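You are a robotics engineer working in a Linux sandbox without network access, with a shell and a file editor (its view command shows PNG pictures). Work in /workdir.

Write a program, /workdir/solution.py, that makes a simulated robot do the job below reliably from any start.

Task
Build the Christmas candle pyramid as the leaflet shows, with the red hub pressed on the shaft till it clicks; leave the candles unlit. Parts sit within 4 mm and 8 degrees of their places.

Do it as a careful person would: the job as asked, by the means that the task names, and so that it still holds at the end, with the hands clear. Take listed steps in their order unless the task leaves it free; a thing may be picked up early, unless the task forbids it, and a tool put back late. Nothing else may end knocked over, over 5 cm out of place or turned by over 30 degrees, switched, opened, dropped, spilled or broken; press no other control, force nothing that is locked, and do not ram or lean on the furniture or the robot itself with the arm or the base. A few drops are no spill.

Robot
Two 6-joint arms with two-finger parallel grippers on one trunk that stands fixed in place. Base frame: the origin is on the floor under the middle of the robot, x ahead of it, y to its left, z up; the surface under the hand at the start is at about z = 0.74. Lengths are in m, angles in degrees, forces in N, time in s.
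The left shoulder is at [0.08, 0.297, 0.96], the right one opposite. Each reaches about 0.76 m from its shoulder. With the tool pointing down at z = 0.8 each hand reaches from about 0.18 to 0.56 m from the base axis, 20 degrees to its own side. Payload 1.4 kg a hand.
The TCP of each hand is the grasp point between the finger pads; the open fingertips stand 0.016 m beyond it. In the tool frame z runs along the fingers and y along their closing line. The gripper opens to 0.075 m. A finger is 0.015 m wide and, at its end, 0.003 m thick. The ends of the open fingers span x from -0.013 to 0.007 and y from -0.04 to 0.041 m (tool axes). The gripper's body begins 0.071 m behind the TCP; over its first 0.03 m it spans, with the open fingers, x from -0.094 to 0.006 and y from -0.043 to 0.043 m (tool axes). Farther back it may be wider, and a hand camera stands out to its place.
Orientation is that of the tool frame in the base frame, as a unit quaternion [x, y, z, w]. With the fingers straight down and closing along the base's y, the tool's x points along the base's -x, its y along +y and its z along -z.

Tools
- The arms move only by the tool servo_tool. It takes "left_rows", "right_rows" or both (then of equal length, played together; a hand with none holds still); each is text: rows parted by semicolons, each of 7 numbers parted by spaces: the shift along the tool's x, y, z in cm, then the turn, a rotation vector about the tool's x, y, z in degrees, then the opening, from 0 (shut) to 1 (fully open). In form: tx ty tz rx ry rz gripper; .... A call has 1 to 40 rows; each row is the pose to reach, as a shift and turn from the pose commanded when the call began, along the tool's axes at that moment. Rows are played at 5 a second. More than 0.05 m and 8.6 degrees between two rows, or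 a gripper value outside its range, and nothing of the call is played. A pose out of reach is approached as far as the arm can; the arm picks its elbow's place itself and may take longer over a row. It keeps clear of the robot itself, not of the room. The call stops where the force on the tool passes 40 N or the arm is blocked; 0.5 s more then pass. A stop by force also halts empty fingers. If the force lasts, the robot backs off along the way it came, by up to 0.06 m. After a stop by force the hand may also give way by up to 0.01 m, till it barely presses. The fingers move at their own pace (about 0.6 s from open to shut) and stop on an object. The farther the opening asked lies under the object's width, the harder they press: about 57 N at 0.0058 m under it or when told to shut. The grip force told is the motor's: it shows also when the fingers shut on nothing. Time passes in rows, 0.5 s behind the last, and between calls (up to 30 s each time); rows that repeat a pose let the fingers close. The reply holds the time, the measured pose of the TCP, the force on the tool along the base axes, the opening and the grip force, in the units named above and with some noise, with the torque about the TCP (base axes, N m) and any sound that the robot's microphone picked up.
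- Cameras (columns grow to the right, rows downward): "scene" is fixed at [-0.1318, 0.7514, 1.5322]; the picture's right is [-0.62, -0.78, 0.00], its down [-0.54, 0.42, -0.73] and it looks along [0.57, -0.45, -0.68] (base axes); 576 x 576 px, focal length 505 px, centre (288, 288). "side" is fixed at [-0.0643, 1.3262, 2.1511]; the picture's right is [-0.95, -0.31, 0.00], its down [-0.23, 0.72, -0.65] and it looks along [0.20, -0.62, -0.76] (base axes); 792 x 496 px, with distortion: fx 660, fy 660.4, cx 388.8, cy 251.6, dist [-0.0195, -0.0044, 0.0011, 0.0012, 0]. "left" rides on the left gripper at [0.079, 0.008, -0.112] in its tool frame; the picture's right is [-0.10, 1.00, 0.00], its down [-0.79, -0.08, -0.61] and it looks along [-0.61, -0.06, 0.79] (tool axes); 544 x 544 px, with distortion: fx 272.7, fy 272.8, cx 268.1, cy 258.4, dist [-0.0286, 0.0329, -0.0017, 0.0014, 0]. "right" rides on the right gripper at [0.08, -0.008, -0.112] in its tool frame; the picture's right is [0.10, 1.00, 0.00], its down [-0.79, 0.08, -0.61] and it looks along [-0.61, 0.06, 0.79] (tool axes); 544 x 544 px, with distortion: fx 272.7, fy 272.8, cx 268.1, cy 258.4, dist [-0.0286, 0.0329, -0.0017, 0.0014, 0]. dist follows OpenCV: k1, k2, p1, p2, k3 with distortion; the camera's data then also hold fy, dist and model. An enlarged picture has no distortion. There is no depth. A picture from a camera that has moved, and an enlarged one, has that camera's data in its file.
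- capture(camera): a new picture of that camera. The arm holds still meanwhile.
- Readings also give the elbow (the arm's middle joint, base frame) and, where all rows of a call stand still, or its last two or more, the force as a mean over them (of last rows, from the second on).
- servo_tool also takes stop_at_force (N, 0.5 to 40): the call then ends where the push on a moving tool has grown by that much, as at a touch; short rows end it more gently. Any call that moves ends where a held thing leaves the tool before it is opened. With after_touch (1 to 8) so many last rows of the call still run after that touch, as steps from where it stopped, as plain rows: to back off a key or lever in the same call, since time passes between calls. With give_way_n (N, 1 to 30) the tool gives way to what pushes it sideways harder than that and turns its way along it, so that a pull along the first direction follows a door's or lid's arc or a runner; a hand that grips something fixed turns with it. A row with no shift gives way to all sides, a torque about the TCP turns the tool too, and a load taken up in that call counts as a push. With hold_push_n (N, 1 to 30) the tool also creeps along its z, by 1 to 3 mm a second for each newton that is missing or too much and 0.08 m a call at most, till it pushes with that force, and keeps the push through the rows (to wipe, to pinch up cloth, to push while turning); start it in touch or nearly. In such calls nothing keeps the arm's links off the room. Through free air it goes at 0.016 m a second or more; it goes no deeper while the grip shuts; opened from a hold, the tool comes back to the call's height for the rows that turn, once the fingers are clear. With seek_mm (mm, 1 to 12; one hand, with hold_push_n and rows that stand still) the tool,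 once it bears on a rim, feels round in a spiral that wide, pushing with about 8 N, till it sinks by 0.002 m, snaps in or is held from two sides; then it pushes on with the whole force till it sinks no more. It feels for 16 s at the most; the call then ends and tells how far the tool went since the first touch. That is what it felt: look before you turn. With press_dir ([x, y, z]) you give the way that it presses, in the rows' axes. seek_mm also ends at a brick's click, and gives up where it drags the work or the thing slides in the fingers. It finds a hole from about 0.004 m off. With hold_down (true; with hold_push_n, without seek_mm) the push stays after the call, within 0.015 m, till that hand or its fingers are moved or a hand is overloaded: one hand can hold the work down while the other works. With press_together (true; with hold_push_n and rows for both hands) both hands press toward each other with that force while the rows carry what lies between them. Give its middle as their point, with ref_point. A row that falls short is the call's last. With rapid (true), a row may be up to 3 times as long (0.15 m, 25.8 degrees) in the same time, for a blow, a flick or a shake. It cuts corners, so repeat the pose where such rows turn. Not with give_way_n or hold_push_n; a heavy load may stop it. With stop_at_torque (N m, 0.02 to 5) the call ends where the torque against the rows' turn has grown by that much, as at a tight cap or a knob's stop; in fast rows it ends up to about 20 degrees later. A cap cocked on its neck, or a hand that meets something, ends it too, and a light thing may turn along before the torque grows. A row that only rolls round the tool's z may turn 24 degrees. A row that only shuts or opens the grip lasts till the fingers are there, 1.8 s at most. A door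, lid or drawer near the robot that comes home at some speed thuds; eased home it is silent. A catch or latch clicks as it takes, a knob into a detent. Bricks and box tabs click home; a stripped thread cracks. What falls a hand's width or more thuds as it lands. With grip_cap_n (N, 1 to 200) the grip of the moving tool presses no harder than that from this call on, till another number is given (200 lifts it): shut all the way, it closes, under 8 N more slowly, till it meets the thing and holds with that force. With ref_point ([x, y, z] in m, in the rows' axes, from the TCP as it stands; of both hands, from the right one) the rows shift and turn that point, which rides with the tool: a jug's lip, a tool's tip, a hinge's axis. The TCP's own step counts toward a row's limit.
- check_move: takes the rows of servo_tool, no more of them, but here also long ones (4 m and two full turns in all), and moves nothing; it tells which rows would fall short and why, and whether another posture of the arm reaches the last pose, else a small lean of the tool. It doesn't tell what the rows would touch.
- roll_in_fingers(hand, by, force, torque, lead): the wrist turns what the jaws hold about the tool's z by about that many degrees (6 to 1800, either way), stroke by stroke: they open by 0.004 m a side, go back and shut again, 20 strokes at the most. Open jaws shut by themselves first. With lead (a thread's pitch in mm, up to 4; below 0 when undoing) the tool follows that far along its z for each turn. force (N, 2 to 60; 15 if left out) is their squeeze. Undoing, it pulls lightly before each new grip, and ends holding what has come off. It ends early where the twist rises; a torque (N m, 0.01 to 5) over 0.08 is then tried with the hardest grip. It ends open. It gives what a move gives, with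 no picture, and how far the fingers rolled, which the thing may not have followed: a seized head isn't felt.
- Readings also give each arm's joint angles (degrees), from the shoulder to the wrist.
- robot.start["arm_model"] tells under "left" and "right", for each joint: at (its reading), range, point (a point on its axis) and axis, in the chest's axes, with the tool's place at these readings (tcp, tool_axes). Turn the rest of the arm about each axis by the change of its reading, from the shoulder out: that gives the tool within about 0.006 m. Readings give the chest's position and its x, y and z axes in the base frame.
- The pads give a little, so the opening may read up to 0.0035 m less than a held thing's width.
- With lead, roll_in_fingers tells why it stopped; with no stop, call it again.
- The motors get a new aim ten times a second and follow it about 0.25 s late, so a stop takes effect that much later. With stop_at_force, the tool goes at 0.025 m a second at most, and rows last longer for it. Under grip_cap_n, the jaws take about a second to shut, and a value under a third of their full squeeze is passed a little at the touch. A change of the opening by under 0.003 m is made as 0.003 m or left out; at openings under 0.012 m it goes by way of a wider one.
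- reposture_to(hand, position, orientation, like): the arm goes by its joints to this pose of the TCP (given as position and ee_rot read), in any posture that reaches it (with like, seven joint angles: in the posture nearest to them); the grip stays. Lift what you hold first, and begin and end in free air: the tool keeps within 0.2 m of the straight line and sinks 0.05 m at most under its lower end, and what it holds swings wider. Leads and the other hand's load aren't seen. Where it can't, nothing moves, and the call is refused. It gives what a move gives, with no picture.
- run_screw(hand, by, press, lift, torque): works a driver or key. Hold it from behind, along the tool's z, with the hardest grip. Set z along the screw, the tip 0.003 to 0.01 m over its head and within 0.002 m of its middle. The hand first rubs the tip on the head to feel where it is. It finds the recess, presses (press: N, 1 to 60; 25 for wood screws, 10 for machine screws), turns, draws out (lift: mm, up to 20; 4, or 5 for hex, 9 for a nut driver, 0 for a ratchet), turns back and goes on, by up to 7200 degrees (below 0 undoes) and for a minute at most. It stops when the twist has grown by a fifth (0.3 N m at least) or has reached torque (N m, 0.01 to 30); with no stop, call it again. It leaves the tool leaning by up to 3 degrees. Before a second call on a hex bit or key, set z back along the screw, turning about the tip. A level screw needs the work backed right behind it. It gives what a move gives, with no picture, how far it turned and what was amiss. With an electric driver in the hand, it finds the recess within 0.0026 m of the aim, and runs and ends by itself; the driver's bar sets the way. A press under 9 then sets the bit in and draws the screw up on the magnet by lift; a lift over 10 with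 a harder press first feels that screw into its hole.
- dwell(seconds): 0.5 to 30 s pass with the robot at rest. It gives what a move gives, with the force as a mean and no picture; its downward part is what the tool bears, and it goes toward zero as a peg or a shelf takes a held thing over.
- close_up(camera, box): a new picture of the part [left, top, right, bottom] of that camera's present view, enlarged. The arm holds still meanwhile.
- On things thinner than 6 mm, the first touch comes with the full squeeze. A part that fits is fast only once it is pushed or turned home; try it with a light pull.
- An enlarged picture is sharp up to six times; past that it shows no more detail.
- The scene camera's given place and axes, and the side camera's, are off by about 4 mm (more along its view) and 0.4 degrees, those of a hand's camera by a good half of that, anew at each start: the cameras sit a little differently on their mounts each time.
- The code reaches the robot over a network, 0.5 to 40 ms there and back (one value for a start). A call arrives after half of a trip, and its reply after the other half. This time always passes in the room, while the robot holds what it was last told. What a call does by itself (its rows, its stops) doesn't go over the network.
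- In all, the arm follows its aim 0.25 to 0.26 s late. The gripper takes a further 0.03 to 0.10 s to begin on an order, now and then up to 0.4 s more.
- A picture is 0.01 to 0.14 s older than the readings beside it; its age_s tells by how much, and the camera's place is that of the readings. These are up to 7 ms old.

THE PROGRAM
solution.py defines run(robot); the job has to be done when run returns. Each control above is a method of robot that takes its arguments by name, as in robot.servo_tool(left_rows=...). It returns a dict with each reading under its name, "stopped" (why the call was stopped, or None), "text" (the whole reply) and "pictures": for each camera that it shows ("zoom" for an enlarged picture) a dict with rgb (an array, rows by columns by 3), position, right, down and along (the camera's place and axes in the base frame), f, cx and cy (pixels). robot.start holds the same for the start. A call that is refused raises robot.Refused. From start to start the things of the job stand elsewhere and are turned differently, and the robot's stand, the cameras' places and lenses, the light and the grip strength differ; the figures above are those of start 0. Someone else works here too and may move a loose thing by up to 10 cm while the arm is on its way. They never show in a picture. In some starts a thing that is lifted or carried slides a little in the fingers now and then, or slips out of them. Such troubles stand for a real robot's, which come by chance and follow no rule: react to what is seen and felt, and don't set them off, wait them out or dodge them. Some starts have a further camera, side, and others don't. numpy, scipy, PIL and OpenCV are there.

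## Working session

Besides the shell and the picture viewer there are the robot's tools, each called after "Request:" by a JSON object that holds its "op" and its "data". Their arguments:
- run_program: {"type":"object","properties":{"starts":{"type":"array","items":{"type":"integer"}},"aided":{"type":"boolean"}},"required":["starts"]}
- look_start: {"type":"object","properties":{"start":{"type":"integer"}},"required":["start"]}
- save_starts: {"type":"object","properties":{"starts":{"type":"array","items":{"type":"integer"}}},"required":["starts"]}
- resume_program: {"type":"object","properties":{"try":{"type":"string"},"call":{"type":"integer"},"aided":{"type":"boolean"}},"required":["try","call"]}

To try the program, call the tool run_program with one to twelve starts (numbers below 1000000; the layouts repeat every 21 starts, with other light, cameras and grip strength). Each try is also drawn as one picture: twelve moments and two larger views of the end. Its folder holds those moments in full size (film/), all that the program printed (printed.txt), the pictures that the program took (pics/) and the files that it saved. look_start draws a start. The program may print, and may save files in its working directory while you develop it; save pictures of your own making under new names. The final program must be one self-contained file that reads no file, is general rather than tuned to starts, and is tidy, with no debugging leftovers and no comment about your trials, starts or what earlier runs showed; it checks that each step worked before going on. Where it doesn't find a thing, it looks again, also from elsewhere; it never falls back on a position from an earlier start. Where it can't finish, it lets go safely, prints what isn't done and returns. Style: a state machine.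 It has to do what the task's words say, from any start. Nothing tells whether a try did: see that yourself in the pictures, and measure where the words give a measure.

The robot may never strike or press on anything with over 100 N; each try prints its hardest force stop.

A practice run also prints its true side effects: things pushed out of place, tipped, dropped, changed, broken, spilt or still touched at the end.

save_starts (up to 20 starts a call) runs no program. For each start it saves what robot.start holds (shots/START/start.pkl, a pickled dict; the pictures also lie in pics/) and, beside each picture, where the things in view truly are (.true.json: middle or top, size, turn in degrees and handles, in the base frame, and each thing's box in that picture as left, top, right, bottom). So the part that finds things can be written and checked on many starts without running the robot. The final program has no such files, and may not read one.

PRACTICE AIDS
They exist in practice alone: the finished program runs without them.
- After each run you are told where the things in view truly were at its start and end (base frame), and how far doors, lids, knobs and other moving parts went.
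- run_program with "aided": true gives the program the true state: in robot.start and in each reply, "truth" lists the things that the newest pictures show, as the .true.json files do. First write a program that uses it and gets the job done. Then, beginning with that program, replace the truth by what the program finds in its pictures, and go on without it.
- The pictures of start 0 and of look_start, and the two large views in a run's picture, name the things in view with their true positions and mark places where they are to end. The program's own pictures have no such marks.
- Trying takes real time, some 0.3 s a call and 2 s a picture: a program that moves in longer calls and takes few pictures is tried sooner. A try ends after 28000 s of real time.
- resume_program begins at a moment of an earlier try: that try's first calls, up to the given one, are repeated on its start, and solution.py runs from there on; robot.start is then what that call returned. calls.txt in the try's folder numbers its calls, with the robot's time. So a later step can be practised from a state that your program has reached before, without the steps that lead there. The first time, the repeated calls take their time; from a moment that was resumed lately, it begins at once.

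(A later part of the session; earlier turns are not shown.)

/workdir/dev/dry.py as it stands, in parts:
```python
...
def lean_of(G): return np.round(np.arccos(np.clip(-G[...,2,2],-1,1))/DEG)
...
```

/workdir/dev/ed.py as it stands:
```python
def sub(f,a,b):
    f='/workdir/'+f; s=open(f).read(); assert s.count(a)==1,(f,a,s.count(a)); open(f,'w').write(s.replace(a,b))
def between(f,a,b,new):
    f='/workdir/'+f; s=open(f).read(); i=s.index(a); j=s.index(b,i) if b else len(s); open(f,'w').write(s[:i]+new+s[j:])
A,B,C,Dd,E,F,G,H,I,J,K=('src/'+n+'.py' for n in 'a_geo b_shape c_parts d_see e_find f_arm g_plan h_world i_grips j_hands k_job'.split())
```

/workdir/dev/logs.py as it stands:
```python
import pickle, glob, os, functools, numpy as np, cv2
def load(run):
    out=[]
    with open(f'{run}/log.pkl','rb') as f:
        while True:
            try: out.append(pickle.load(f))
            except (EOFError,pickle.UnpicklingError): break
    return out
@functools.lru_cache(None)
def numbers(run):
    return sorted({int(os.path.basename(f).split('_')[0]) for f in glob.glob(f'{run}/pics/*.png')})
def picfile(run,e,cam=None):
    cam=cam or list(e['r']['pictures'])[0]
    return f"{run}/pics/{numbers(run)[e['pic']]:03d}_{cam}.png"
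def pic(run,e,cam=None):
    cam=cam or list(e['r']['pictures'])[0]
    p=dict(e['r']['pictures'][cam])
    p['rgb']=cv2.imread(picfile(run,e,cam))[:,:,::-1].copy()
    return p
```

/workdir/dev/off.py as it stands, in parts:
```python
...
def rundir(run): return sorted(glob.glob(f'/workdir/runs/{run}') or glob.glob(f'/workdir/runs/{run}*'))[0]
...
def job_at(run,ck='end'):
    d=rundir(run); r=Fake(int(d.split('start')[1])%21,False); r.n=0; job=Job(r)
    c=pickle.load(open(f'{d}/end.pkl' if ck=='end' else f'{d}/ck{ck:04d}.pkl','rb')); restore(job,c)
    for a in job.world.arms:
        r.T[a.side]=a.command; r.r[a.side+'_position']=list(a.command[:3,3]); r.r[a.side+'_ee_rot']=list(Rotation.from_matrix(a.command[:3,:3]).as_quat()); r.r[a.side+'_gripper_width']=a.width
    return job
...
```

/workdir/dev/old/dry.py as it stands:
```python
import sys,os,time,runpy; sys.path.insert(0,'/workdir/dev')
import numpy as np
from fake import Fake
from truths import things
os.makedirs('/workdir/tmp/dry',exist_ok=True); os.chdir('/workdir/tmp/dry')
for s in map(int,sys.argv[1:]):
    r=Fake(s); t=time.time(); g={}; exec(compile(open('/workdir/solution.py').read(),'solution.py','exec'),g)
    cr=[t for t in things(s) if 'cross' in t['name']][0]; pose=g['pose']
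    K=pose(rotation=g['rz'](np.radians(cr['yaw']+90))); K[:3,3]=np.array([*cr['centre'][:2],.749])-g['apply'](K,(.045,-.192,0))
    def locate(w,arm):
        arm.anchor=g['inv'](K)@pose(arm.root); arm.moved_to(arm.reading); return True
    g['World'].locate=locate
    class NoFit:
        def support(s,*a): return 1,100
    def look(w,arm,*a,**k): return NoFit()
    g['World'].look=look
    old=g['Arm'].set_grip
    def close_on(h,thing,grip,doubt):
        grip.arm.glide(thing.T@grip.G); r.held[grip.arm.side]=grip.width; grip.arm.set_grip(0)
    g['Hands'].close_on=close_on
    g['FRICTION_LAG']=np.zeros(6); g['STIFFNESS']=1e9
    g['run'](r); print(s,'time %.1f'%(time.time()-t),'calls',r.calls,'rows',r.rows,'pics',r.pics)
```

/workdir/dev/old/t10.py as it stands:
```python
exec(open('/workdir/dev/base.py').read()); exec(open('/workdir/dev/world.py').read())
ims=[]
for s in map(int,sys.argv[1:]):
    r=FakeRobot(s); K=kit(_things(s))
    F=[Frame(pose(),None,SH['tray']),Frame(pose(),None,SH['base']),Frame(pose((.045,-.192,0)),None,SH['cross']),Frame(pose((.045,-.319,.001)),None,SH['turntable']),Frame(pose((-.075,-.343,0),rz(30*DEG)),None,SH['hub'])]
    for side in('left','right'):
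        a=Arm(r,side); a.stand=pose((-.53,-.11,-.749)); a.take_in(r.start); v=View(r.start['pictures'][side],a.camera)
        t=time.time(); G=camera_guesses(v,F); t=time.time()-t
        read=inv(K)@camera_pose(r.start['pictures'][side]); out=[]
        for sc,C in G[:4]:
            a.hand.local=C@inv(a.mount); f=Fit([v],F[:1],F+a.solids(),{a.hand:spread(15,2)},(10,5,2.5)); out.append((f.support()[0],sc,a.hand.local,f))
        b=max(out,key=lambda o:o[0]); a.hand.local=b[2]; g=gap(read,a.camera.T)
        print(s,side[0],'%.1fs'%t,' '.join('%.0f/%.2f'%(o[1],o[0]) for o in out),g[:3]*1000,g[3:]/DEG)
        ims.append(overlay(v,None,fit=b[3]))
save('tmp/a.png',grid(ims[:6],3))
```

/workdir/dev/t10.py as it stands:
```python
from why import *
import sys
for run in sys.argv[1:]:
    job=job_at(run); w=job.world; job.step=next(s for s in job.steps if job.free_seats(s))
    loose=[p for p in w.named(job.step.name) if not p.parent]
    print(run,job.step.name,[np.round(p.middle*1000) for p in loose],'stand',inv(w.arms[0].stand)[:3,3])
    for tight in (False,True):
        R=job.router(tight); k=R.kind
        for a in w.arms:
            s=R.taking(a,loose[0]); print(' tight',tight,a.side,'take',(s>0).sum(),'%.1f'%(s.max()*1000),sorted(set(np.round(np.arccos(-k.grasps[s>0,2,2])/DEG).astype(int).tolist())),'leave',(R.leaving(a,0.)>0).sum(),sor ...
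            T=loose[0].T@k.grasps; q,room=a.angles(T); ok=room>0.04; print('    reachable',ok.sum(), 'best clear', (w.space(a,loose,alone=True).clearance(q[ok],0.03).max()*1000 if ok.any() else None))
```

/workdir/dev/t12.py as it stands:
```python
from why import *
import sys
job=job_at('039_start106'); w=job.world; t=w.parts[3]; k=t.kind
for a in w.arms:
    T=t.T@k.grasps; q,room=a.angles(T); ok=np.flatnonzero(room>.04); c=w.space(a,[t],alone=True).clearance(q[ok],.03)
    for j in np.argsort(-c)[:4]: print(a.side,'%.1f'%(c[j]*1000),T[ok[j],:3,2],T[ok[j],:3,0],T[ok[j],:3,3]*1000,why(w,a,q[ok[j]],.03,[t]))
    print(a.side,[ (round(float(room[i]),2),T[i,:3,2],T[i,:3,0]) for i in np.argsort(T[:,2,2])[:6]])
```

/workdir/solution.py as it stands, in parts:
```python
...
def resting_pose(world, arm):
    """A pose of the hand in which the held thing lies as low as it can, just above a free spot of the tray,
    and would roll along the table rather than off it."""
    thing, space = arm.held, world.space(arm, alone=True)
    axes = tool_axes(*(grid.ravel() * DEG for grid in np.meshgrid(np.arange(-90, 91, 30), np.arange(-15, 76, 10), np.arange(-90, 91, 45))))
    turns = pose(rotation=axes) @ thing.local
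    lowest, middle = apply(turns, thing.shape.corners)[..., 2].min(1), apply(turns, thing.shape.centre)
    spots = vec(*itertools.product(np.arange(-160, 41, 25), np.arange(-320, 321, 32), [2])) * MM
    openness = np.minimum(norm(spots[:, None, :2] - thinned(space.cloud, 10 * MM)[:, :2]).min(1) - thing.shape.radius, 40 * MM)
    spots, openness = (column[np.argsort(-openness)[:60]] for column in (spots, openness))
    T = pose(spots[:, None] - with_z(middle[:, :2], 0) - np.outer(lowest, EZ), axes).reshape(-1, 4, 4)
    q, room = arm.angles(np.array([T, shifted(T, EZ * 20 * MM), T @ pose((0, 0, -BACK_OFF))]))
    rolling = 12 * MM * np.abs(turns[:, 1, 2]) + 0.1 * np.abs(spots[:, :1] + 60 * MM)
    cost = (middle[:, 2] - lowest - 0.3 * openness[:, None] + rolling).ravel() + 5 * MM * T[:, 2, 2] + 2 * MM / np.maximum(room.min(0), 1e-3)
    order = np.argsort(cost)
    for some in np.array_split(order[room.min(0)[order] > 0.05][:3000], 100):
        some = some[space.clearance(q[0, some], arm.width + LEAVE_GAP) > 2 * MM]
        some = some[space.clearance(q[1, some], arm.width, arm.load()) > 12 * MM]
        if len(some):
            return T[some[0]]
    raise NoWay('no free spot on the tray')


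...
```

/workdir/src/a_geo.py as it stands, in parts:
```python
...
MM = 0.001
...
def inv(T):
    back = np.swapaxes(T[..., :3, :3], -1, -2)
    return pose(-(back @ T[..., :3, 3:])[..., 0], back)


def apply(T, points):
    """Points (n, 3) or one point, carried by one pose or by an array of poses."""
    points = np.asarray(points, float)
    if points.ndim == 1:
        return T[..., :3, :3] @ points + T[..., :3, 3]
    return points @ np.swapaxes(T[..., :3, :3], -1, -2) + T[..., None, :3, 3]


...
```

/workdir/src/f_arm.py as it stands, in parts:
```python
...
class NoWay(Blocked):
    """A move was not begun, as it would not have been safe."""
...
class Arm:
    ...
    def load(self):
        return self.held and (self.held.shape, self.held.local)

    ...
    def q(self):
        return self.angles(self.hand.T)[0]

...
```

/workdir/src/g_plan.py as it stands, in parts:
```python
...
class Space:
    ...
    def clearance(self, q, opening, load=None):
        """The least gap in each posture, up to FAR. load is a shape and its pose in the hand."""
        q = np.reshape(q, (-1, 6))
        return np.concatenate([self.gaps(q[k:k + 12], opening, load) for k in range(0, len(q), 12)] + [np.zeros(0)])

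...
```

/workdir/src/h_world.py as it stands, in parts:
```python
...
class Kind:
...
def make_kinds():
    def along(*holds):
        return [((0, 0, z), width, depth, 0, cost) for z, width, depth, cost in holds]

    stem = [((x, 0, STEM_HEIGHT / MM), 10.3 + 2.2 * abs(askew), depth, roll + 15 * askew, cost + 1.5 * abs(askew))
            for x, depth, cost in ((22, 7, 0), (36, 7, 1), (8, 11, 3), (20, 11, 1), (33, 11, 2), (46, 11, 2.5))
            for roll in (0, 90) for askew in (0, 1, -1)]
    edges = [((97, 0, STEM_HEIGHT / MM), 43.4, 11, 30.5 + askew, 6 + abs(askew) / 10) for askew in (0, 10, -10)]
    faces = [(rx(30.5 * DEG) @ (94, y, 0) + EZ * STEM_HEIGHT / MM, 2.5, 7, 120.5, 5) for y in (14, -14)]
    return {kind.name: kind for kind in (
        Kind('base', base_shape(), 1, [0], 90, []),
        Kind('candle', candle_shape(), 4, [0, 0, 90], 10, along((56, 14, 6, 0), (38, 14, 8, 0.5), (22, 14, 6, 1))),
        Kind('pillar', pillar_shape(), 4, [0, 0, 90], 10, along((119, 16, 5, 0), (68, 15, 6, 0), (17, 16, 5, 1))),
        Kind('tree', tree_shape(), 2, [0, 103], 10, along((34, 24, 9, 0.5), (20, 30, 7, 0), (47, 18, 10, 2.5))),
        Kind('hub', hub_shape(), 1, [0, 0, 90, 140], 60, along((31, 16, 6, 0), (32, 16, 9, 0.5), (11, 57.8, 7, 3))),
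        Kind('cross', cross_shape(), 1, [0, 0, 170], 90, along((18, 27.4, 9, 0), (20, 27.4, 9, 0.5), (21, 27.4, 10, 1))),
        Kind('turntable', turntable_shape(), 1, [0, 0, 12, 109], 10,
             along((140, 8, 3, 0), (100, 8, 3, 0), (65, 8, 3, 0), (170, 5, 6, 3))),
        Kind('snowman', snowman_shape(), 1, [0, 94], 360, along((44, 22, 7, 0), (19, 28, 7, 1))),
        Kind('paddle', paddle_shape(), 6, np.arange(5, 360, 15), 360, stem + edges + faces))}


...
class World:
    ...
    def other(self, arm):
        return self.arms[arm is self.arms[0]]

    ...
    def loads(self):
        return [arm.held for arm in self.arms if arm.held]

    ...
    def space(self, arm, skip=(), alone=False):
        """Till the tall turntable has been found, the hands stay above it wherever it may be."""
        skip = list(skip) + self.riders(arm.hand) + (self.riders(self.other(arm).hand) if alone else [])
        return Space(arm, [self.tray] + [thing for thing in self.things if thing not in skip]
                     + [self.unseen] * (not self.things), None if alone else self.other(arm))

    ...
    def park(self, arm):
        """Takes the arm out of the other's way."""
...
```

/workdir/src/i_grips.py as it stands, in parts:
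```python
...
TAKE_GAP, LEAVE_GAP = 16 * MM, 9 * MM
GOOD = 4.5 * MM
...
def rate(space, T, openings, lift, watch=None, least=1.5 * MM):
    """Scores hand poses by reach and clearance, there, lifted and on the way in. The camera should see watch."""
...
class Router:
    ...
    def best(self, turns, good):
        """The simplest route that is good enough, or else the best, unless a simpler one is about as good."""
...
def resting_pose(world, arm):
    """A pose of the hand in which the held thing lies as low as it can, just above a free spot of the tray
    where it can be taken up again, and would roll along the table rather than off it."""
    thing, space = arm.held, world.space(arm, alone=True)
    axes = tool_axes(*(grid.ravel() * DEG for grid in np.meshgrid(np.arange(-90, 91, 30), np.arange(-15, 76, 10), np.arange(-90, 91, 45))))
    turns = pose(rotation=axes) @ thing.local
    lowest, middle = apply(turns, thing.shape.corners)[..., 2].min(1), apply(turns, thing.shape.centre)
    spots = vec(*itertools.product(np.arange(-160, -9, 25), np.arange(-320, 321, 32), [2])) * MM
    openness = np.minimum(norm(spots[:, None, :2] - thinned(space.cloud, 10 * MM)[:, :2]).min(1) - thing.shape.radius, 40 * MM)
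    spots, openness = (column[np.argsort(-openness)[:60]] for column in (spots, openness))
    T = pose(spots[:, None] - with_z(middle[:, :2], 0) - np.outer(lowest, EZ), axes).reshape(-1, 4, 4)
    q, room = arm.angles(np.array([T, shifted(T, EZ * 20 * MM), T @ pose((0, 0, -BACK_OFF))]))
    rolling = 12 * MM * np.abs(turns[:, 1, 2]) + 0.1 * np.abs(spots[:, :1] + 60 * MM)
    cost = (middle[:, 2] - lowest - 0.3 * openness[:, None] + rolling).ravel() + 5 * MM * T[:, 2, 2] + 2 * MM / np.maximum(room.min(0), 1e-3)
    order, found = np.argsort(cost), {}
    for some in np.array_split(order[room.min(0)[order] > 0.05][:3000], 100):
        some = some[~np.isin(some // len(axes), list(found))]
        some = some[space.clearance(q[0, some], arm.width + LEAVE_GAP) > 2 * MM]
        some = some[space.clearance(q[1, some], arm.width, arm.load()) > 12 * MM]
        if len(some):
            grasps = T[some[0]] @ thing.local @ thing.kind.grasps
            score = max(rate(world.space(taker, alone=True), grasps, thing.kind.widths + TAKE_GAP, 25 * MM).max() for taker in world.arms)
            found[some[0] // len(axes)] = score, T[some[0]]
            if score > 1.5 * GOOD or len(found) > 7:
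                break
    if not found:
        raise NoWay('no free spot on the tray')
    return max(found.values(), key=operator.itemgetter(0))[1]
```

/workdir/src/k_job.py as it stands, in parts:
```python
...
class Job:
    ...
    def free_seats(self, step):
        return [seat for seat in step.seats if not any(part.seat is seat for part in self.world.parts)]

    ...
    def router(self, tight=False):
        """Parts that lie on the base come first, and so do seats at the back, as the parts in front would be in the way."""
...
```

```bash
cd /workdir; cat src/c_parts.py
```

```text
# ---------------------------------------------------------------------------------------------
# The kit. The world frame is the tray's: origin on its top, x away from the robot, y to the left.
# ---------------------------------------------------------------------------------------------

TABLE_EDGE = -265 * MM
PADS = vec(-3, 0, 6) * MM


def tray_shape():
    """The board with its racks for pillars, candles, figures and paddles."""
    s = Shape(2.5, 4.5).box(-212, 129.6, -380, 380, -9, 0, TRAY, foot=False)
    s.box(-102, -74, -290, -124, 0, 12, TRAY).box(-176, -148, -215, -39, 0, 12, TRAY).box(-178, -146, -16, 128, 0, 10, TRAY)
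    for y in (0, 56, 112):
        s.disc((-162, y), 3.5, 10, HOLE, TRAY)
    for x in (-140.1, -4.1):
        s.box(x - 12.9, x + 12.7, 153, 337, 0, 20, TRAY).box(x + 44.2, x + 49.8, 153, 337, 0, 19.8, TRAY)
        for y in (170, 245, 320):
            s.mark(rectangle(x - 6.1, x + 6.1, y - 3.9, y + 3.9), 20, HOLE, TRAY)
    return s.done()


def base_shape():
    s = Shape(1.5, 5).prism(ring(102.7 / math.cos(math.pi / 8), 8, math.pi / 8), 0, 18, TEAK)
    for centre in ring(73.5, 4, math.pi / 4):
        s.disc(centre, 4.6, 18, HOLE, TEAK)
    for centre in ring(85, 4):
        s.disc(centre, 7.4, 18, HOLE, BRASS).disc(centre, 15, 18, BRASS, TEAK)
    return s.disc((0, 0), 4.2, 18, HOLE, BRASS).disc((0, 0), 8, 18, BRASS, TEAK).done(4)


def cross_shape():
    s = Shape()
    for k in range(2):
        s.prism(rectangle(-85.2, 85.2, -10.7, 10.7, 5.5), 0, 9, TEAK, pose(rotation=rz((k + 0.5) * math.pi / 2)))
    for centre in ring(73.5, 4, math.pi / 4):
        s.disc(centre, 5, 9, HOLE, TEAK)
    s.lathe([(17, 0), (17, 9), (13.7, 11.5), (13.7, 22.5), (12.2, 24)], TEAK)
    return s.disc((0, 0), 4.9, 24, HOLE, TEAK).done(4)


def turntable_shape():
    s = Shape().lathe([(55.9, 13.9), (55.9, 23.05)], WHITE, creases=(1,))
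    s.lathe([(2.5, 0), (3.7, 2), (3.7, 13.9)], PINE)
    s.lathe([(4, 23.05), (4, 163), (3, 164), (2.5, 164), (2.5, 177.6), (1.3, 180)], PINE)
    for centre in ring(35, 3, math.pi):
        s.disc(centre, 3.4, 23.05, HOLE, WHITE)
    return s.done(3)


def hub_shape():
    s = Shape().lathe([(27, 0), (28.9, 2), (28.9, 20)], RED, creases=(2,))
    s.lathe([(7, 20), (5, 24), (8, 31), (6.2, 36.6), (4.2, 38)], RED)
    for k in range(6):
        s.mark(rectangle(13.2, 24.8, -3.7, 3.7) @ rz(k * math.pi / 3)[:2, :2].T, 20, HOLE, RED)
    return s.done(6)


def pillar_shape():
    half = [(8, 10), (8, 24.3), (5.6, 28.5), (7.6, 33.3), (5.6, 38.5), (7.5, 48.5)]
    return Shape().lathe([(2.6, 0), (4, 1.8), (4, 10)] + half + [(r, 136 - z) for r, z in half[::-1]]
                         + [(4, 126), (4, 135), (2.5, 137)], PINE).done()


def candle_shape():
    return Shape(glossy=True).lathe([(5.8, 0), (7, 1.5), (7, 66), (1.3, 74)], RED).done()


def tree_shape():
    s = Shape().lathe([(1.8, 0), (3, 1.2), (3, 7), (9, 7), (9, 10), (4.5, 10), (4.5, 15)], PINE)
    return s.lathe([(15, 15), (15, 23.6), (10.5, 28), (12, 28), (12, 36.7), (7.7, 41), (9, 41), (9, 49.7), (5, 54),
                    (6, 54), (0.7, 67)], GREEN).done()


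def snowman_shape():
    """It faces along x."""
    s = Shape().lathe([(1.8, 0), (3, 1.2), (3, 7)], PINE)
    s.lathe([(8.6, 7), (11.9, 10.8), (13.7, 15), (14, 19.2), (13.2, 23.5), (11, 27.7), (8.6, 30.2)], WHITE)
    s.lathe([(9.2, 30.2), (9.2, 32.6)], RED).lathe([(8, 32.6), (9.5, 35.4), (10, 38.4), (9.4, 41.7), (7.6, 45)], WHITE)
    for radius, angle, z in ((14.6, 0, 19), (13.5, 0, 24.5), (10, 21, 42), (10, -21, 42)):
        s.spot(polar(radius, angle * DEG, z), HOLE)
    for radius in (11, 12, 13, 14):
        s.spot(vec(radius, 0, 38.5), ORANGE)
    return s.lathe([(11, 45), (11, 47.4), (7, 47.4), (7, 59)], BLACK).done()


def paddle_shape():
    """Origin at the middle of the tenon's end; x along the stem, z up."""
    along = pose((0, 0, 0), vec((0, 0, 1), (1, 0, 0), (0, 1, 0)))
    s = Shape().prism(rectangle(-5, 5, 13, 23.7, 0.7), -5.1, 56.7, PINE, along, sharp=False)
    s.box(-5.1, 5.1, -3.1, 3.1, 0, 13, PINE, sharp=False)
    half = vec((52.3, 9), (96, 21.8), (99.5, 21.4), (102.4, 19.4), (106.8, 12.8), (110.7, 4.7))
    s.prism(np.vstack([half * (1, -1), half[::-1]]), -1, 1, PINE, pose((0, 0, 18.3), rx(30.5 * DEG)), sharp=False)
    return s.done()


def finger_shape(side):
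    """The finger on the tool's +y or -y side, measured from its pad."""
    s = Shape(1.5)
    cuts = [with_z(rectangle(back, 6, *sorted((side * inner, side * outer))), z) for z, back, inner, outer in
            ((14.5, -6.4, 0, 2.7), (-12, -30, 0.9, 7.1), (-50, -64, 2.7, 23.2), (-63.5, -97, 2.7, 24.5))]
    for upper, lower in zip(cuts, cuts[1:]):
        s.loft(lower, upper, BLACK, sharp=False, foot=False, lid=upper is cuts[0])
    s.box(-97, 7, *sorted((side * -8, side * 25)), -72, -63.5)
    return s.done()


def palm_shape():
    """The gripper's body and motor."""
    s = Shape(grain=7).box(-95, 7, -44, 44, -92, -64).box(-95, -70, -16, 16, -112, -92)
    return s.prism(ring(30, 12, 0, (-44, 0)), -196, -92).done()


def camera_shape():
    """The hand camera on its stalk, in the tool's axes but from the lens."""
    s = Shape().box(-98, 0, -6, 6, -18, -6)
    return s.box(-12, 12, -14, 14, -26, -3, frame=pose(rotation=ry(-38 * DEG))).done()
```

```bash
cd /workdir/dev; export OMP_NUM_THREADS=1 OPENBLAS_NUM_THREADS=1; cat > /tmp/e.py <<'E'
from ed import *
sub(H,"along((56, 14, 6, 0), (38, 14, 8, 0.5), (22, 14, 6, 1))","along((56, 14, 6, 0), (38, 14, 8, 0.5), (22, 14, 6, 1), (30, 14, 10, 2))")
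sub(H,"along((119, 16, 5, 0), (68, 15, 6, 0), (17, 16, 5, 1))","along((119, 16, 5, 0), (68, 15, 6, 0), (17, 16, 5, 1), (68, 15, 10, 3))")
E
PYTHONPATH=$PYTHONPATH:/workdir/dev python3 /tmp/e.py; cat base.py | head -20; timeout 300 python3 t10.py 039_start106 039_start105
```

```text
import sys,os; sys.path.insert(0,'/workdir/dev')
for _f in sorted(os.listdir('/workdir/src')):
    if _f.endswith('.py'): exec(compile(open('/workdir/src/'+_f).read(),_f,'exec'))
from logs import *
np.set_printoptions(precision=2,suppress=True,linewidth=190)
def save(f,im): cv2.imwrite(f,np.ascontiguousarray(im[:,:,::-1]))
def read_pose(r,h): return pose(r[h+'_position'],Rotation.from_quat(r[h+'_ee_rot']).as_matrix())
def overlay(view,frames,solids=None,scale=1,fit=None,size=None):
    if size: scale=size/view.rgb.shape[1]
    im=cv2.resize(view.rgb,None,fx=scale,fy=scale,interpolation=cv2.INTER_CUBIC if scale>=1 else cv2.INTER_AREA)
    if fit:
        for o,sup in zip(fit.outlines,np.split(getattr(fit,'marks',np.zeros(0)),np.cumsum([len(o) for o in fit.outlines])[:-1])):
            if o.view is view:
                px=view.distorted(view.pixels(o.points())[0])*scale
                for p,s in zip(px,sup): cv2.circle(im,tuple(np.int32((p-.5)*16)),10,(0,255,0) if s>.25 else (255,0,255),-1,cv2.LINE_AA,4)
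    elif frames:
        o=Outline(view,frames,solids or frames,spacing=4/scale,most=2000)
        for p in view.distorted(o.pixel)*scale: cv2.circle(im,tuple(np.int32((p-.5)*16)),8,(0,255,255),-1,cv2.LINE_AA,4)
    return im
def grid(ims,cols):
039_start106 candle [array([  27., -271.,    7.])] stand [0.46 0.01 0.75]
 tight False left take 0 0.0 [] leave 1080 [0, 15, 24, 30, 36, 42, 45, 48, 54, 60]
    reachable 213 best clear -39.46122828331685
 tight False right take 0 0.0 [] leave 1080 [0, 15, 24, 30, 36, 42, 45, 48, 54, 60]
    reachable 307 best clear 0.6649601887951129
 tight True left take 0 0.0 [] leave 1080 [0, 15, 24, 30, 36, 42, 45, 48, 54, 60]
    reachable 213 best clear -39.46122828331685
 tight True right take 2 4.9 [75] leave 1080 [0, 15, 24, 30, 36, 42, 45, 48, 54, 60]
    reachable 307 best clear 0.6649601887951129
039_start105 candle [array([  11., -257.,    8.])] stand [0.5  0.21 0.74]
 tight False left take 0 0.0 [] leave 1224 [0, 6, 12, 15, 24, 30, 36, 42, 45, 48, 54, 60]
    reachable 478 best clear 0.8698147996612943
 tight False right take 1 6.1 [75] leave 468 [36, 42, 48, 54, 60]
    reachable 320 best clear 2.447523278776098
 tight True left take 2 4.7 [45, 60] leave 1224 [0, 6, 12, 15, 24, 30, 36, 42, 45, 48, 54, 60]
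    reachable 478 best clear 0.8698147996612943
 tight True right take 5 6.1 [45, 60, 75] leave 468 [36, 42, 48, 54, 60]
    reachable 320 best clear 2.447523278776098
```

```bash
cd /workdir/dev; export OMP_NUM_THREADS=1 OPENBLAS_NUM_THREADS=1; timeout 300 python3 t12.py | cut -c1-260; sed -n '/^def tool_axes/,/^def /p' ../src/a_geo.py
```

```text
left -39.5 [ 0.42 -0.58 -0.7 ] [0.88 0.44 0.17] [  31.81 -262.27   14.12] {'tray': -2.2, 'room0': -7.9, 'room1': 1.1}
left -44.3 [ 0.21 -0.78 -0.59] [ 0.96  0.27 -0.02] [  34.09 -260.62   12.59] {'tray': -2.2, 'room0': -8.9, 'room1': 0.1}
left -45.5 [ 0.42 -0.58 -0.7 ] [0.88 0.44 0.17] [  25.3  -265.42   12.92] {'tray': -3.5, 'room0': -9.1, 'room1': -0.1}
left -46.1 [ 0.45 -0.68 -0.57] [0.88 0.46 0.14] [  31.47 -261.14   12.78] {'tray': -9.3, 'room0': -9.2, 'room1': -0.2}
left [(-3.08, array([ 0.  , -0.07, -1.  ]), array([-0.96, -0.27,  0.02])), (-3.24, array([ 0.  , -0.07, -1.  ]), array([-0.96, -0.27,  0.02])), (-3.32, array([ 0.  , -0.07, -1.  ]), array([-0.96, -0.27,  0.02])), (-3.38, array([ 0.  , -0.07, -1.  ]), array([-0
right 0.7 [ 0.25  0.   -0.97] [-0.93 -0.28 -0.24] [  29.32 -269.72   15.84] {'tray': 0.2, 'room0': 0.7}
right -0.1 [ 0.21  0.17 -0.96] [-0.94 -0.24 -0.24] [  29.75 -271.24   15.81] {'tray': 0.2, 'room0': -0.0}
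right -4.6 [ 0.48  0.08 -0.87] [-0.83 -0.27 -0.49] [  27.23 -270.42   14.32] {'tray': -1.3, 'room0': -0.9}
right -5.4 [ 0.   -0.07 -1.  ] [-0.96 -0.27  0.02] [   5.95 -276.51   13.16] {'tray': -1.3, 'room0': -1.1, 'roomball5': -1.3}
right [(0.68, array([ 0.  , -0.07, -1.  ]), array([-0.96, -0.27,  0.02])), (0.6, array([ 0.  , -0.07, -1.  ]), array([-0.96, -0.27,  0.02])), (0.57, array([ 0.  , -0.07, -1.  ]), array([-0.96, -0.27,  0.02])), (0.54, array([ 0.  , -0.07, -1.  ]), array([-0.96,
def tool_axes(heading, lean, spin=0.0):
    """Fingers down with the camera behind, leaned toward the heading and spun about their own axis."""
    return rz(heading) @ ry(-np.asarray(lean)) @ rz(spin) @ FINGERS_DOWN
```

```bash
cd /workdir/dev; export OMP_NUM_THREADS=1 OPENBLAS_NUM_THREADS=1; cat > /tmp/e.py <<'E'
from ed import *
sub(H,"(30, 14, 10, 2))","(30, 14, 10.5, 3))")
sub(H,"(68, 15, 10, 3))","(68, 15, 10.5, 3.5))")
E
PYTHONPATH=$PYTHONPATH:/workdir/dev python3 /tmp/e.py; timeout 300 python3 t10.py 039_start106 039_start105; cat dry.py
```

```text
039_start106 candle [array([  27., -271.,    7.])] stand [0.46 0.01 0.75]
 tight False left take 0 0.0 [] leave 1080 [0, 15, 24, 30, 36, 42, 45, 48, 54, 60]
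    reachable 215 best clear -40.63601093414872
 tight False right take 1 6.1 [75] leave 1116 [0, 6, 15, 24, 30, 36, 42, 45, 48, 54, 60]
    reachable 306 best clear 2.0724974324689374
 tight True left take 0 0.0 [] leave 1080 [0, 15, 24, 30, 36, 42, 45, 48, 54, 60]
    reachable 215 best clear -40.63601093414872
 tight True right take 7 6.3 [45, 60, 75] leave 1116 [0, 6, 15, 24, 30, 36, 42, 45, 48, 54, 60]
    reachable 306 best clear 2.0724974324689374
039_start105 candle [array([  11., -257.,    8.])] stand [0.5  0.21 0.74]
 tight False left take 2 6.9 [45, 60] leave 1260 [0, 6, 12, 15, 24, 30, 36, 42, 45, 48, 54, 60]
    reachable 478 best clear 3.1619364460236303
 tight False right take 3 7.0 [45, 60, 75] leave 468 [36, 42, 48, 54, 60]
    reachable 319 best clear 3.8664993932813756
 tight True left take 5 6.9 [45, 60] leave 1260 [0, 6, 12, 15, 24, 30, 36, 42, 45, 48, 54, 60]
    reachable 478 best clear 3.1619364460236303
 tight True right take 9 7.1 [45, 60, 75] leave 468 [36, 42, 48, 54, 60]
    reachable 319 best clear 3.8664993932813756
# dry run: the logic on a kinematic stand-in with perfect sight, from the survey checkpoints
from off import *
import off,sys,traceback
def surveyed(k):
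    return [os.path.basename(os.path.dirname(p)) for p in sorted(glob.glob(f'/workdir/runs/02[067]_start{k}/ck0043.pkl'))][-1]
OUT=[]
def _log(*a): OUT.append(' '.join(map(str,a)))
import base as _b
_b.log=off.log=_log
class F:
    views=[]
def sight(self,eyes,things,*a,**k):
    eyes[0].robot.pics+=len(eyes)+1
    return F
Hands.sight=sight; Hands.face=Hands.try_swings=lambda *a:None
def study(self,thing):
    if not thing.facing[0]: self.world.go_to_see(thing,-thing.T[:3,0]-.5*EZ); thing.facing[0]=1
Hands.study=study
_press=Hands.press
def press(self,thing,grip): _press(self,thing,grip); grip.arm.clicks+=1
Hands.press=press
Job.survey=lambda self:None
_co=Hands.close_on
def close_on(self,thing,grip):
    grip.arm.robot.held[grip.arm.side]=grip.width; return _co(self,thing,grip)
Hands.close_on=close_on
def insert(self,eyes,seat,*a):
    arm=eyes[0]; thing=arm.held
    arm.glide(shifted(seat.goal(thing),EZ*(seat.depth+5*MM))@inv(thing.local),.01); arm.glide(seat.goal(thing)@inv(thing.local),.01); thing.local=inv(arm.hand.T)@seat.goal(thing)
    arm.robot.calls+=6; arm.robot.pics+=15
Hands.insert=insert
FRICTION_LAG[:]=0
_way=Space.way
def way(self,a,b,*k):
    t=time.time(); r=_way(self,a,b,*k); t=time.time()-t
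    if r is not None:
        q=np.vstack([np.linspace(u,v,25) for u,v in zip([a,*r],r)]); c=self.clearance(q,*k)
        if t>1.5 or len(r)>4 or c.min()<min(c[0],c[-1],.008)-.002: _log('      way %.1fs n=%d min %.1f ends %.1f %.1f'%(t,len(r),c.min()*1e3,c[0]*1e3,c[-1]*1e3))
    else: _log('      no way %.1fs'%t,self.clearance([a,b],*k)*1000)
    return r
Space.way=way
def dry(k,stop=None):
    job=job_at(surveyed(k),43); OUT.clear(); t=time.time(); state=job.choose; n=0
    for a in job.world.arms: a.state[STRAY]=0; a.state[DRIFT]=0
    job.snowman.facing[:]=0; job.hub.local=pose(job.hub.middle*(1,1,0),rz(yaw_of(job.hub.T)))
    try:
        while state and n<400:
            n+=1; OUT.append('== '+state.__name__)
            state=state()
            if job.step and job.step.name==stop: break
    except Exception as e:
        OUT.append('!! '+repr(e)+' '+' < '.join(f.name for f in traceback.extract_tb(e.__traceback__)[::-1]))
        if not isinstance(e,Blocked): traceback.print_exc()
    c=collections.Counter(OUT); r=job.robot
    open(f'/workdir/tmp/dry{k}.txt','w').write('\n'.join(l for l in OUT if not l.startswith(('==','   grasp','   width','   final','   steered','   push','      hover','   lifted')))+'\n')
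    pickle.dump(checkpoint(job),open(f'/workdir/tmp/dry{k}.pkl','wb'))
    print(k,'kit %.0f %.0f'%tuple(inv(job.world.arms[0].stand)[:2,3]*1000),'seated',sum(p.seat is not None for p in job.world.parts),'over',c['== hand_over'],'steer',c['== steer'],'calls',r.calls,'pics',r.pics,'%.0fs'%(time.time()-t),job.step and job.step.name,OUT[-1] if OUT[-1][0]=='!' else '',flush=True)
    return job
def at_end(k):
    job=job_at(surveyed(k),43); restore(job,pickle.load(open(f'/workdir/tmp/dry{k}.pkl','rb')))
    r=job.robot
    for a in job.world.arms:
        r.T[a.side]=a.command; r.r[a.side+'_position']=list(a.command[:3,3]); r.r[a.side+'_ee_rot']=list(Rotation.from_matrix(a.command[:3,:3]).as_quat()); r.r[a.side+'_gripper_width']=a.width; r.held[a.side]=a.width
    job.step=next((step for step in job.steps if job.free_seats(step)),None)
    return job
def lean_of(G): return np.round(np.arccos(np.clip(-G[...,2,2],-1,1))/DEG)
if __name__=='__main__':
    for k in sys.argv[1:]: dry(int(k))
```

```bash
cd /workdir/dev; export OMP_NUM_THREADS=1 OPENBLAS_NUM_THREADS=1; cat > t13.py <<'E'
from dry import *
import sys
for run in sys.argv[1:]:
    cks=sorted(int(os.path.basename(p)[2:6]) for p in glob.glob(rundir(run)+'/ck*.pkl'))
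    done=set()
    for ck in cks:
        job=job_at(run,ck); w=job.world
        job.step=next((s for s in job.steps if job.free_seats(s)),None)
        if not job.step or job.step.name in done or w.loads(): continue
        done.add(job.step.name)
        try: route=job.router().best([],GOOD)
        except Exception as e: print(run,ck,job.step.name,repr(e)); continue
        if not route.score: continue
        g=route.grips[-1]; a=g.arm; t=route.thing
        w.park(w.other(a)); w.park(a)
        t.parent=a.hand; t.local=inv(g.G); a.held=t; a.width=g.width
        t0=time.time()
        try:
            T=resting_pose(w,a); P=T@t.local
            sc=max(rate(w.space(k,[t],alone=True),P@t.kind.grasps,t.kind.widths+TAKE_GAP,25*MM).max() for k in w.arms)
            print(run,ck,job.step.name,a.side,'lean',lean_of(g.G),'mid',apply(P,t.shape.centre)*1000,'z',P[:3,2],'repick %.1f'%(sc*1000),'%.1fs'%(time.time()-t0),flush=True)
        except NoWay as e: print(run,ck,job.step.name,repr(e))
E
(timeout 560 python3 t13.py 039_start106 > ../tmp/o1 2>&1 & timeout 560 python3 t13.py 039_start112 > ../tmp/o2 2>&1; wait); cat ../tmp/o1 ../tmp/o2
```

```text
039_start106 43 turntable right lean 30.0 mid [ -10.   -320.     71.58] z [-0.47 -0.85  0.22] repick 13.0 1.0s
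039_start106 80 snowman left lean 48.0 mid [-60.   128.    23.21] z [0.74 0.06 0.67] repick 13.0 0.9s
039_start106 122 tree left lean 0.0 mid [-60.   160.    26.95] z [-0.71  0.    0.71] repick 13.0 2.2s
039_start106 198 pillar right lean 30.0 mid [ -10.  -320.    30.7] z [-0.43 -0.83  0.37] repick 13.0 1.1s
039_start106 350 cross right lean 36.0 mid [ -10.   -192.     30.06] z [0.19 0.   0.98] repick 13.0 1.6s
039_start112 43 turntable right lean 54.0 mid [ -10.   -320.     85.71] z [0.16 0.   0.99] repick 13.0 1.0s
039_start112 120 snowman left lean 15.0 mid [-60.   192.    23.13] z [-0.77  0.    0.64] repick 13.0 0.7s
039_start112 170 tree left lean 0.0 mid [-60.   192.    24.67] z [-0.82  0.    0.57] repick 13.0 1.0s
039_start112 244 pillar left lean 30.0 mid [ -35.   -320.     30.84] z [-0.93 -0.04  0.37] repick 13.0 1.2s
039_start112 392 cross left lean 42.0 mid [ -10.   -192.     23.59] z [ 0.11 -0.06  0.99] repick 13.0 1.1s
039_start112 636 hub left lean 36.0 mid [ -10.   -160.     21.41] z [ 0.02 -0.01  1.  ] repick 13.0 1.5s
039_start112 673 paddle left lean 30.0 mid [ -10.  -192.    11.9] z [-0.49 -0.12  0.86] repick 13.0 1.1s
```

```bash
cd /workdir/dev; export OMP_NUM_THREADS=1 OPENBLAS_NUM_THREADS=1; cat > /tmp/e.py <<'E'
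from ed import *
between(I,"    order, found = np.argsort(cost), {}\n",None,'''    order = np.argsort(cost)
    for some in np.array_split(order[room.min(0)[order] > 0.05][:3000], 100):
        some = some[space.clearance(q[0, some], arm.width + LEAVE_GAP) > 2 * MM]
        some = some[space.clearance(q[1, some], arm.width, arm.load()) > 12 * MM]
        if len(some):
            return T[some[0]]
    raise NoWay('no free spot on the tray')
''')
sub(I,'''just above a free spot of the tray
    where it can be taken up again, and would roll''','''just above a free spot of the tray
    that is easy to reach, and would roll''')
sub(I,"np.arange(-160, -9, 25)","np.arange(-160, -29, 26)")
E
PYTHONPATH=$PYTHONPATH:/workdir/dev python3 /tmp/e.py; timeout 300 python3 t13.py 039_start112; cd ..; awk '/^== /{st=$2" "$4} /^   route/{rt=$2} /^!! /{print st, rt, substr($0,11,140)}' runs/039_start115/dev.txt
```

```text
039_start112 43 turntable right lean 54.0 mid [-82.   -96.    78.43] z [-0.82  0.46  0.34] repick 13.0 0.9s
039_start112 120 snowman left lean 15.0 mid [-56.   192.    23.13] z [-0.77  0.    0.64] repick 13.0 0.4s
039_start112 170 tree left lean 0.0 mid [-56.   192.    30.21] z [-0.57  0.    0.82] repick 13.0 0.9s
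039_start112 244 pillar left lean 30.0 mid [ -30.   -320.     30.84] z [-0.93 -0.04  0.37] repick 13.0 0.6s
039_start112 392 cross left lean 42.0 mid [ -30.   -192.     23.59] z [ 0.11 -0.06  0.99] repick 13.0 0.8s
039_start112 636 hub left lean 36.0 mid [ -30.   -160.     21.41] z [ 0.02 -0.01  1.  ] repick 13.0 1.0s
039_start112 673 paddle left lean 30.0 mid [ -30.  -320.    11.9] z [-0.49  0.14  0.86] repick 13.0 0.4s
plan 98 snowman  NoWay('no free place for the hand') 
plan 104 snowman  NoWay('no free place for the hand') 
plan 116 snowman  NoWay('no free place for the hand') 
plan 125 snowman  NoWay('no free place for the hand') 
take 272 tree  Blocked('the fingers do not get round the tree') 
hand_over 386 tree  Lost('the tree is not where it was') 
hand_over 398 tree  Lost('the tree is not where it was') 
hand_over 411 tree  Lost('the tree is not where it was') 
take 958 hub  Lost('the hub is not where it was') 
```

```bash
cd /workdir; awk '/^== /{n=$4} n>=70 && n<=330' runs/039_start115/dev.txt | grep -v '^      \|confirm' | cut -c1-170 | head -150
```

```text
== verify call 83 cpu 53
== choose call 83 cpu 53
== plan call 83 cpu 53
     look 24 tray 0.79/461 | l   2.0   0.7  -2.5   0.4   0.2   0.1 m9
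   facing 7.4 0.3 yaw 57
   route snowman 12.5 [('left', 0, array([ 0., -0., 45.]))] turn 0 1.3s
== take call 87 cpu 54
     look 25 tray 0.85/277 | l  -2.4   1.5  -0.4   0.0   0.1  -0.2 m8
     look 26 tray 0.88/254 | l  -0.4   0.6  -0.0   0.1  -0.0   0.0 m1
   grasp miss [ 0.27 -1.09  0.19] [ 0.09 -0.18  1.7 ]
   width 20.1 22.0
   lifted [ 1.   -0.85 -3.39]
     look 27 tray 0.83/271 | l  -0.5   0.2  -0.4   0.0   0.0  -0.0 m1
   facing 4.5 3.2 yaw 57
== plan call 98 cpu 54
!! trouble NoWay('no free place for the hand') 
== recover call 98 cpu 55
     look 28 tray 0.68/620 | l   0.1   0.0  -0.0   0.0  -0.0   0.0 m0 | r   0.6  -0.8  -4.6  -0.4   0.4  -0.2 m10
   regain 0.81 [  -0.12   -0.05    0.25    0.57   -2.92 -115.95]
== plan call 104 cpu 57
     look 29 tray 0.78/504 | r  -0.1  -1.7  -1.4  -0.2  -0.0   0.1 m4
   facing 0.5 -0.6 yaw 133
     look 30 tray 0.87/331 | r   1.8  -0.0   0.3   0.1  -0.3  -0.1 m4
   facing -0.0 -0.4 yaw 133
!! trouble NoWay('no free place for the hand') 
== recover call 110 cpu 58
     look 31 tray 0.65/608 | l   0.1   0.0  -0.0  -0.0  -0.0   0.0 m0 | r  -0.2  -0.8  -1.0  -0.1  -0.0  -0.1 m2
   regain 0.80 [ -0.54   0.83  -0.33  -2.05   4.15 167.94]
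== plan call 116 cpu 60
     look 32 tray 0.60/441 | r  -0.2  -1.3  -2.1  -0.3   0.2  -0.1 m5
   facing 0.7 -0.1 yaw 145
!! trouble NoWay('no free place for the hand') 
== recover call 119 cpu 61
     look 33 tray 0.67/610 | l   0.0   0.0  -0.0   0.0  -0.0  -0.0 m0 | r   1.0  -0.8  -1.3  -0.0  -0.1  -0.1 m5
   regain 0.80 [ -0.1   -0.41   0.15  -3.06   2.26 155.74]
== plan call 125 cpu 63
     look 34 tray 0.74/470 | r   0.0   0.6   1.0   0.2  -0.0   0.2 m3
   facing 0.4 -0.5 yaw 133
!! trouble NoWay('no free place for the hand') 
== recover call 128 cpu 64
     look 35 tray 0.66/618 | l  -0.0   0.0  -0.1   0.0  -0.0  -0.0 m0 | r   0.2  -0.8  -1.4  -0.0   0.1  -0.1 m4
   regain 0.81 [ -0.07  -0.18   0.05  -0.4    0.02 -16.46]
== lay_down call 134 cpu 66
== survey call 139 cpu 66
     look 36 tray 0.79/805 | l   0.4   0.6  -0.4  -0.1  -0.1   0.4 m1
     look 37 tray 0.73/683 | l  -0.5  -0.2  -0.6   0.1  -0.0  -0.3 m3
     look 38 tray 0.77/651 | l   1.4  -0.3   1.6   0.0  -0.1   0.2 m6
     look 39 tray 0.76/819 | l  -0.7  -1.0   0.1  -0.1   0.0  -0.1 m2
     look 40 tray 0.81/769 | l  -0.6  -0.7  -0.8  -0.0   0.2  -0.1 m3
     look 41 tray 0.77/788 | l  -0.7  -1.2   0.6  -0.2   0.0  -0.4 m6
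     look 42 tray 0.75/654 | l   0.5   0.9  -0.3   0.1   0.0  -0.2 m2
     look 43 tray 0.78/627 | r   4.9  -1.1   2.4   0.1  -0.2  -0.1 m9
     look 44 tray 0.77/763 | r  -4.1   2.2   0.0   0.2  -0.2  -0.2 m15
     look 45 tray 0.78/634 | r   0.9   0.1   0.4  -0.0  -0.3   0.1 m3
     look 46 tray 0.85/385 | r   0.4  -0.4  -0.9  -0.1  -0.0  -0.4 m6
     look 47 tray 0.75/774 | r  -0.7   0.6  -0.5   0.1   0.0   0.0 m2
   rotor 0.90 [-0.1]
   found snowman 0.88 [-41.64 193.4    6.58] tilt 67 yaw 14
== choose call 176 cpu 99
== plan call 176 cpu 99
     look 48 tray 0.88/365 | l   2.1  -0.8   0.9  -0.1  -0.0  -0.1 m7
   facing 6.4 1.8 yaw 14
   route snowman 7.7 [('left', 75, array([ 1., -0., 19.])), ('right', 30, array([ 0.,  0., 45.]))] turn 0 6.4s
== take call 180 cpu 104
     look 49 tray 0.86/409 | l  -0.4   0.1   0.4  -0.0  -0.2  -0.2 m4
     look 50 tray 0.86/382 | l  -0.0   0.8   0.0   0.1  -0.1   0.1 m3
   grasp miss [ 0.14 -1.38  1.25] [ 1.19 -0.7   1.71]
   width 25.7 28.0
   lifted [ 1.51 -0.04 -2.19]
     look 51 tray 0.89/406 | l  -0.3   0.1  -1.1  -0.0   0.0   0.0 m4
   facing 14.0 2.1 yaw 14
== plan call 191 cpu 105
   route snowman 8.8 [('left', 75, array([ 2., -0., 19.])), ('right', 30, array([-0., -1., 45.]))] turn 0 0.4s
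== hand_over call 191 cpu 105
     look 52 tray 0.79/287 | l  -0.2   0.3   0.5  -0.1  -0.1  -0.0 m1
   facing 24.3 3.9 yaw 104
     look 53 tray 0.87/425 | r  -1.4   0.2  -0.0   0.1   0.1   0.1 m3
     look 54 tray 0.89/392 | r   0.6  -0.0   0.0   0.1  -0.1  -0.1 m2
     look 55 WIDE tray 0.89/392 | r   0.6  -0.0   0.0   0.0  -0.1  -0.1 m2
   grasp miss [-0.61  0.12  0.57] [-1.72 -2.49  0.47]
   width 20.5 22.0
     look 56 tray 0.84/446 | r   0.1   0.2  -0.1   0.0  -0.1  -0.0 m1
     look 57 WIDE tray 0.84/446 | r   0.1   0.2  -0.1   0.0  -0.1  -0.0 m1
== plan call 207 cpu 106
   route snowman 9.2 [] turn 0 0.0s
== put call 207 cpu 106
   put right lean 30 [-17.63 -30.66  21.9 ] 9.2
   eyes 2 [array([-0.07, -0.  , -1.  ]), array([ 0.11, -0.94, -0.31])] 0.2739300408219379
     look 58 tray 0.86/525 | r  -1.3   1.7   0.9  -0.1  -0.2   0.2 m6 | l   0.6  -1.1  -0.2  -0.1  -0.1  -0.1 m3
   facing 14.6 -0.9 yaw -120
   at [ -0.92  -1.66 -19.95] [0.01 0.96 0.11] short [-0.09 -2.54 -2.53] [-4.44 -8.38 -0.18]
     look 59 tray 0.84/335 | r   0.9  -1.1   0.3  -0.2  -0.2  -0.1 m7 | l   0.2   0.0   0.1  -0.0  -0.0  -0.0 m1
   at [-0.74  1.37 -5.44] [ 0.36  0.06 -0.  ] short [-0.03 -0.7  -0.64] [1.69 3.49 1.23]
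     look 60 tray 0.90/300 | r  -0.1  -0.6  -0.7  -0.1   0.1  -0.0 m1 | l   0.1  -0.1   0.0  -0.0  -0.0  -0.0 m0
   at [0.37 1.05 5.8 ] [ 0.75 -0.9  -0.2 ] short [-0.07 -0.3   1.7 ] [-1.29 -0.3  -0.43]
     look 61 tray 0.86/486 | r   0.2  -0.9  -0.9  -0.1   0.1  -0.0 m2 | l   0.1  -0.1  -0.2  -0.0  -0.0  -0.0 m1
   facing 2.7 -2.5 yaw -121
   final [ 0.25  0.41  0.23  0.08 -0.04 -0.14] at [-35.48  -0.    15.78]
== verify call 228 cpu 108
     look 62 tray 0.61/235 | r   0.6  -1.5  -1.3  -0.0   0.1  -0.4 m7
   facing 10.3 -5.3 yaw -121
== choose call 232 cpu 108
== plan call 232 cpu 108
   route tree 7.5 [('left', 30, array([ 2.,  2., 50.]))] turn 0 1.2s
== take call 232 cpu 109
     look 63 tray 0.82/268 | l  -2.0   1.3   2.5   0.2   0.1  -0.1 m18
     look 64 WIDE tray 0.82/267 | l  -1.9   1.3   2.5   0.2   0.1  -0.1 m18
     look 65 tray 0.80/256 | l  -0.1   0.9  -0.7   0.0  -0.1  -0.0 m3
     look 66 WIDE tray 0.78/254 | l  -0.0   0.7  -1.0   0.1  -0.1   0.0 m3
   grasp miss [ 1.08 -1.71  0.64] [ 0.09 -0.29  1.6 ]
     look 67 tray 0.76/258 | l   0.1   0.1  -0.4   0.0  -0.0   0.1 m1
     look 68 WIDE tray 0.75/258 | l   0.1   0.1  -0.5   0.0  -0.0   0.1 m2
   grasp miss [0.48 0.48 0.66] [-3.08  2.15  1.07]
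   width 16.5 18.000000000000004
   lifted [ 0.91 -0.13 -2.09]
     look 69 tray 0.75/262 | l  -0.3  -0.2  -0.2  -0.0  -0.0   0.0 m1
== plan call 247 cpu 110
   route tree 8.1 [] turn 0 0.0s
== put call 247 cpu 110
   put left lean 25 [34.37 -0.95 21.83] 8.1
   eyes 2 [array([ 0.05,  0.13, -0.99]), array([ 0.22,  0.93, -0.29])] 0.27312617992353605
     look 70 tray 0.85/496 | l  -0.8   0.7  -0.4   0.2  -0.1   0.2 m8 | r  -0.9  -0.2  -1.7  -0.1   0.0   0.2 m6
   at [  0.66   0.24 -16.66] [-0.39  0.25  0.  ] short [-1.71 -1.89 -0.41] [-9.28  2.02  0.14]
     look 71 tray 0.92/336 | l  -1.2  -0.8   0.1  -0.0   0.0  -0.1 m8 | r   0.1   0.1  -0.1   0.0   0.0   0.0 m0
     look 72 WIDE tray 0.92/336 | l  -1.2  -0.8   0.0  -0.0   0.0  -0.1 m7 | r   0.1   0.1  -0.1   0.0   0.0   0.0 m1
   at [ 0.58 -0.03 -5.61] [-0.53 -0.12 -0.  ] short [-0.79 -0.19 -0.44] [-0.8   0.12  0.69]
     look 73 tray 0.93/330 | l   0.6   1.1  -0.1   0.0  -0.1   0.1 m2 | r  -0.0   0.0  -0.0   0.0   0.0  -0.0 m0
     look 74 WIDE tray 0.93/332 | l   0.5   1.0  -0.0   0.0  -0.2   0.1 m2 | r  -0.0  -0.0  -0.0   0.0   0.0  -0.0 m0
   at [0.35 0.01 4.55] [ 0.95 -0.64 -0.  ] short [0.38 0.56 0.56] [ 5.48 -1.47 -0.06]
     look 75 tray 0.93/319 | l   0.2  -0.6   1.0  -0.2  -0.2   0.1 m3 | r  -0.2  -0.0  -0.1   0.0   0.0  -0.0 m0
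   at [ 0.06 -0.09  6.45] [-0.57  1.33  0.02] short [-0.27 -1.1   1.42] [-5.19  1.59  2.86]
     look 76 tray 0.88/481 | l  -0.8  -0.7  -2.0   0.1   0.1   0.1 m10 | r   0.1   0.2  -0.1  -0.0  -0.0   0.0 m0
   final [-0.46 -0.01 -0.35 -0.25  0.16  0.01] at [ 17.74 -30.69  16.36]
== verify call 272 cpu 113
== choose call 272 cpu 113
== plan call 272 cpu 113
   route tree 2.8 [('left', 120, array([-0.,  1., 20.])), ('right', 60, array([-2., -2., 50.]))] turn 0 13.2s
== take call 272 cpu 123
     look 77 tray 0.68/396 | l   0.1   1.1  -0.2   0.2   0.1   0.0 m2
     look 78 tray 0.78/395 | l   1.3   0.0  -0.2   0.0  -0.1  -0.0 m4
   grasp near [-0.5  -1.43 -0.7 ] [ 1.78 -1.42  0.22]
     look 79 tray 0.80/395 | l   0.6  -0.8   1.7   0.0  -0.2  -0.2 m16
     look 80 WIDE tray 0.80/395 | l   0.6  -0.8   1.7   0.0  -0.2  -0.2 m16
   grasp miss [-0.14 -0.47  3.51] [-8.08  1.28 18.45]
     look 81 tray 0.84/395 | l   0.1  -0.1   0.6   0.0  -0.1  -0.0 m4
   grasp miss [-0.11 -0.5   3.45] [-8.91 -0.08 21.46]
!! trouble Blocked('the fingers do not get round the tree') 
== recover call 290 cpu 124
== survey call 292 cpu 124
     look 82 tray 0.82/737 | l   0.6   1.8  -0.6  -0.0  -0.1   0.0 m2
```

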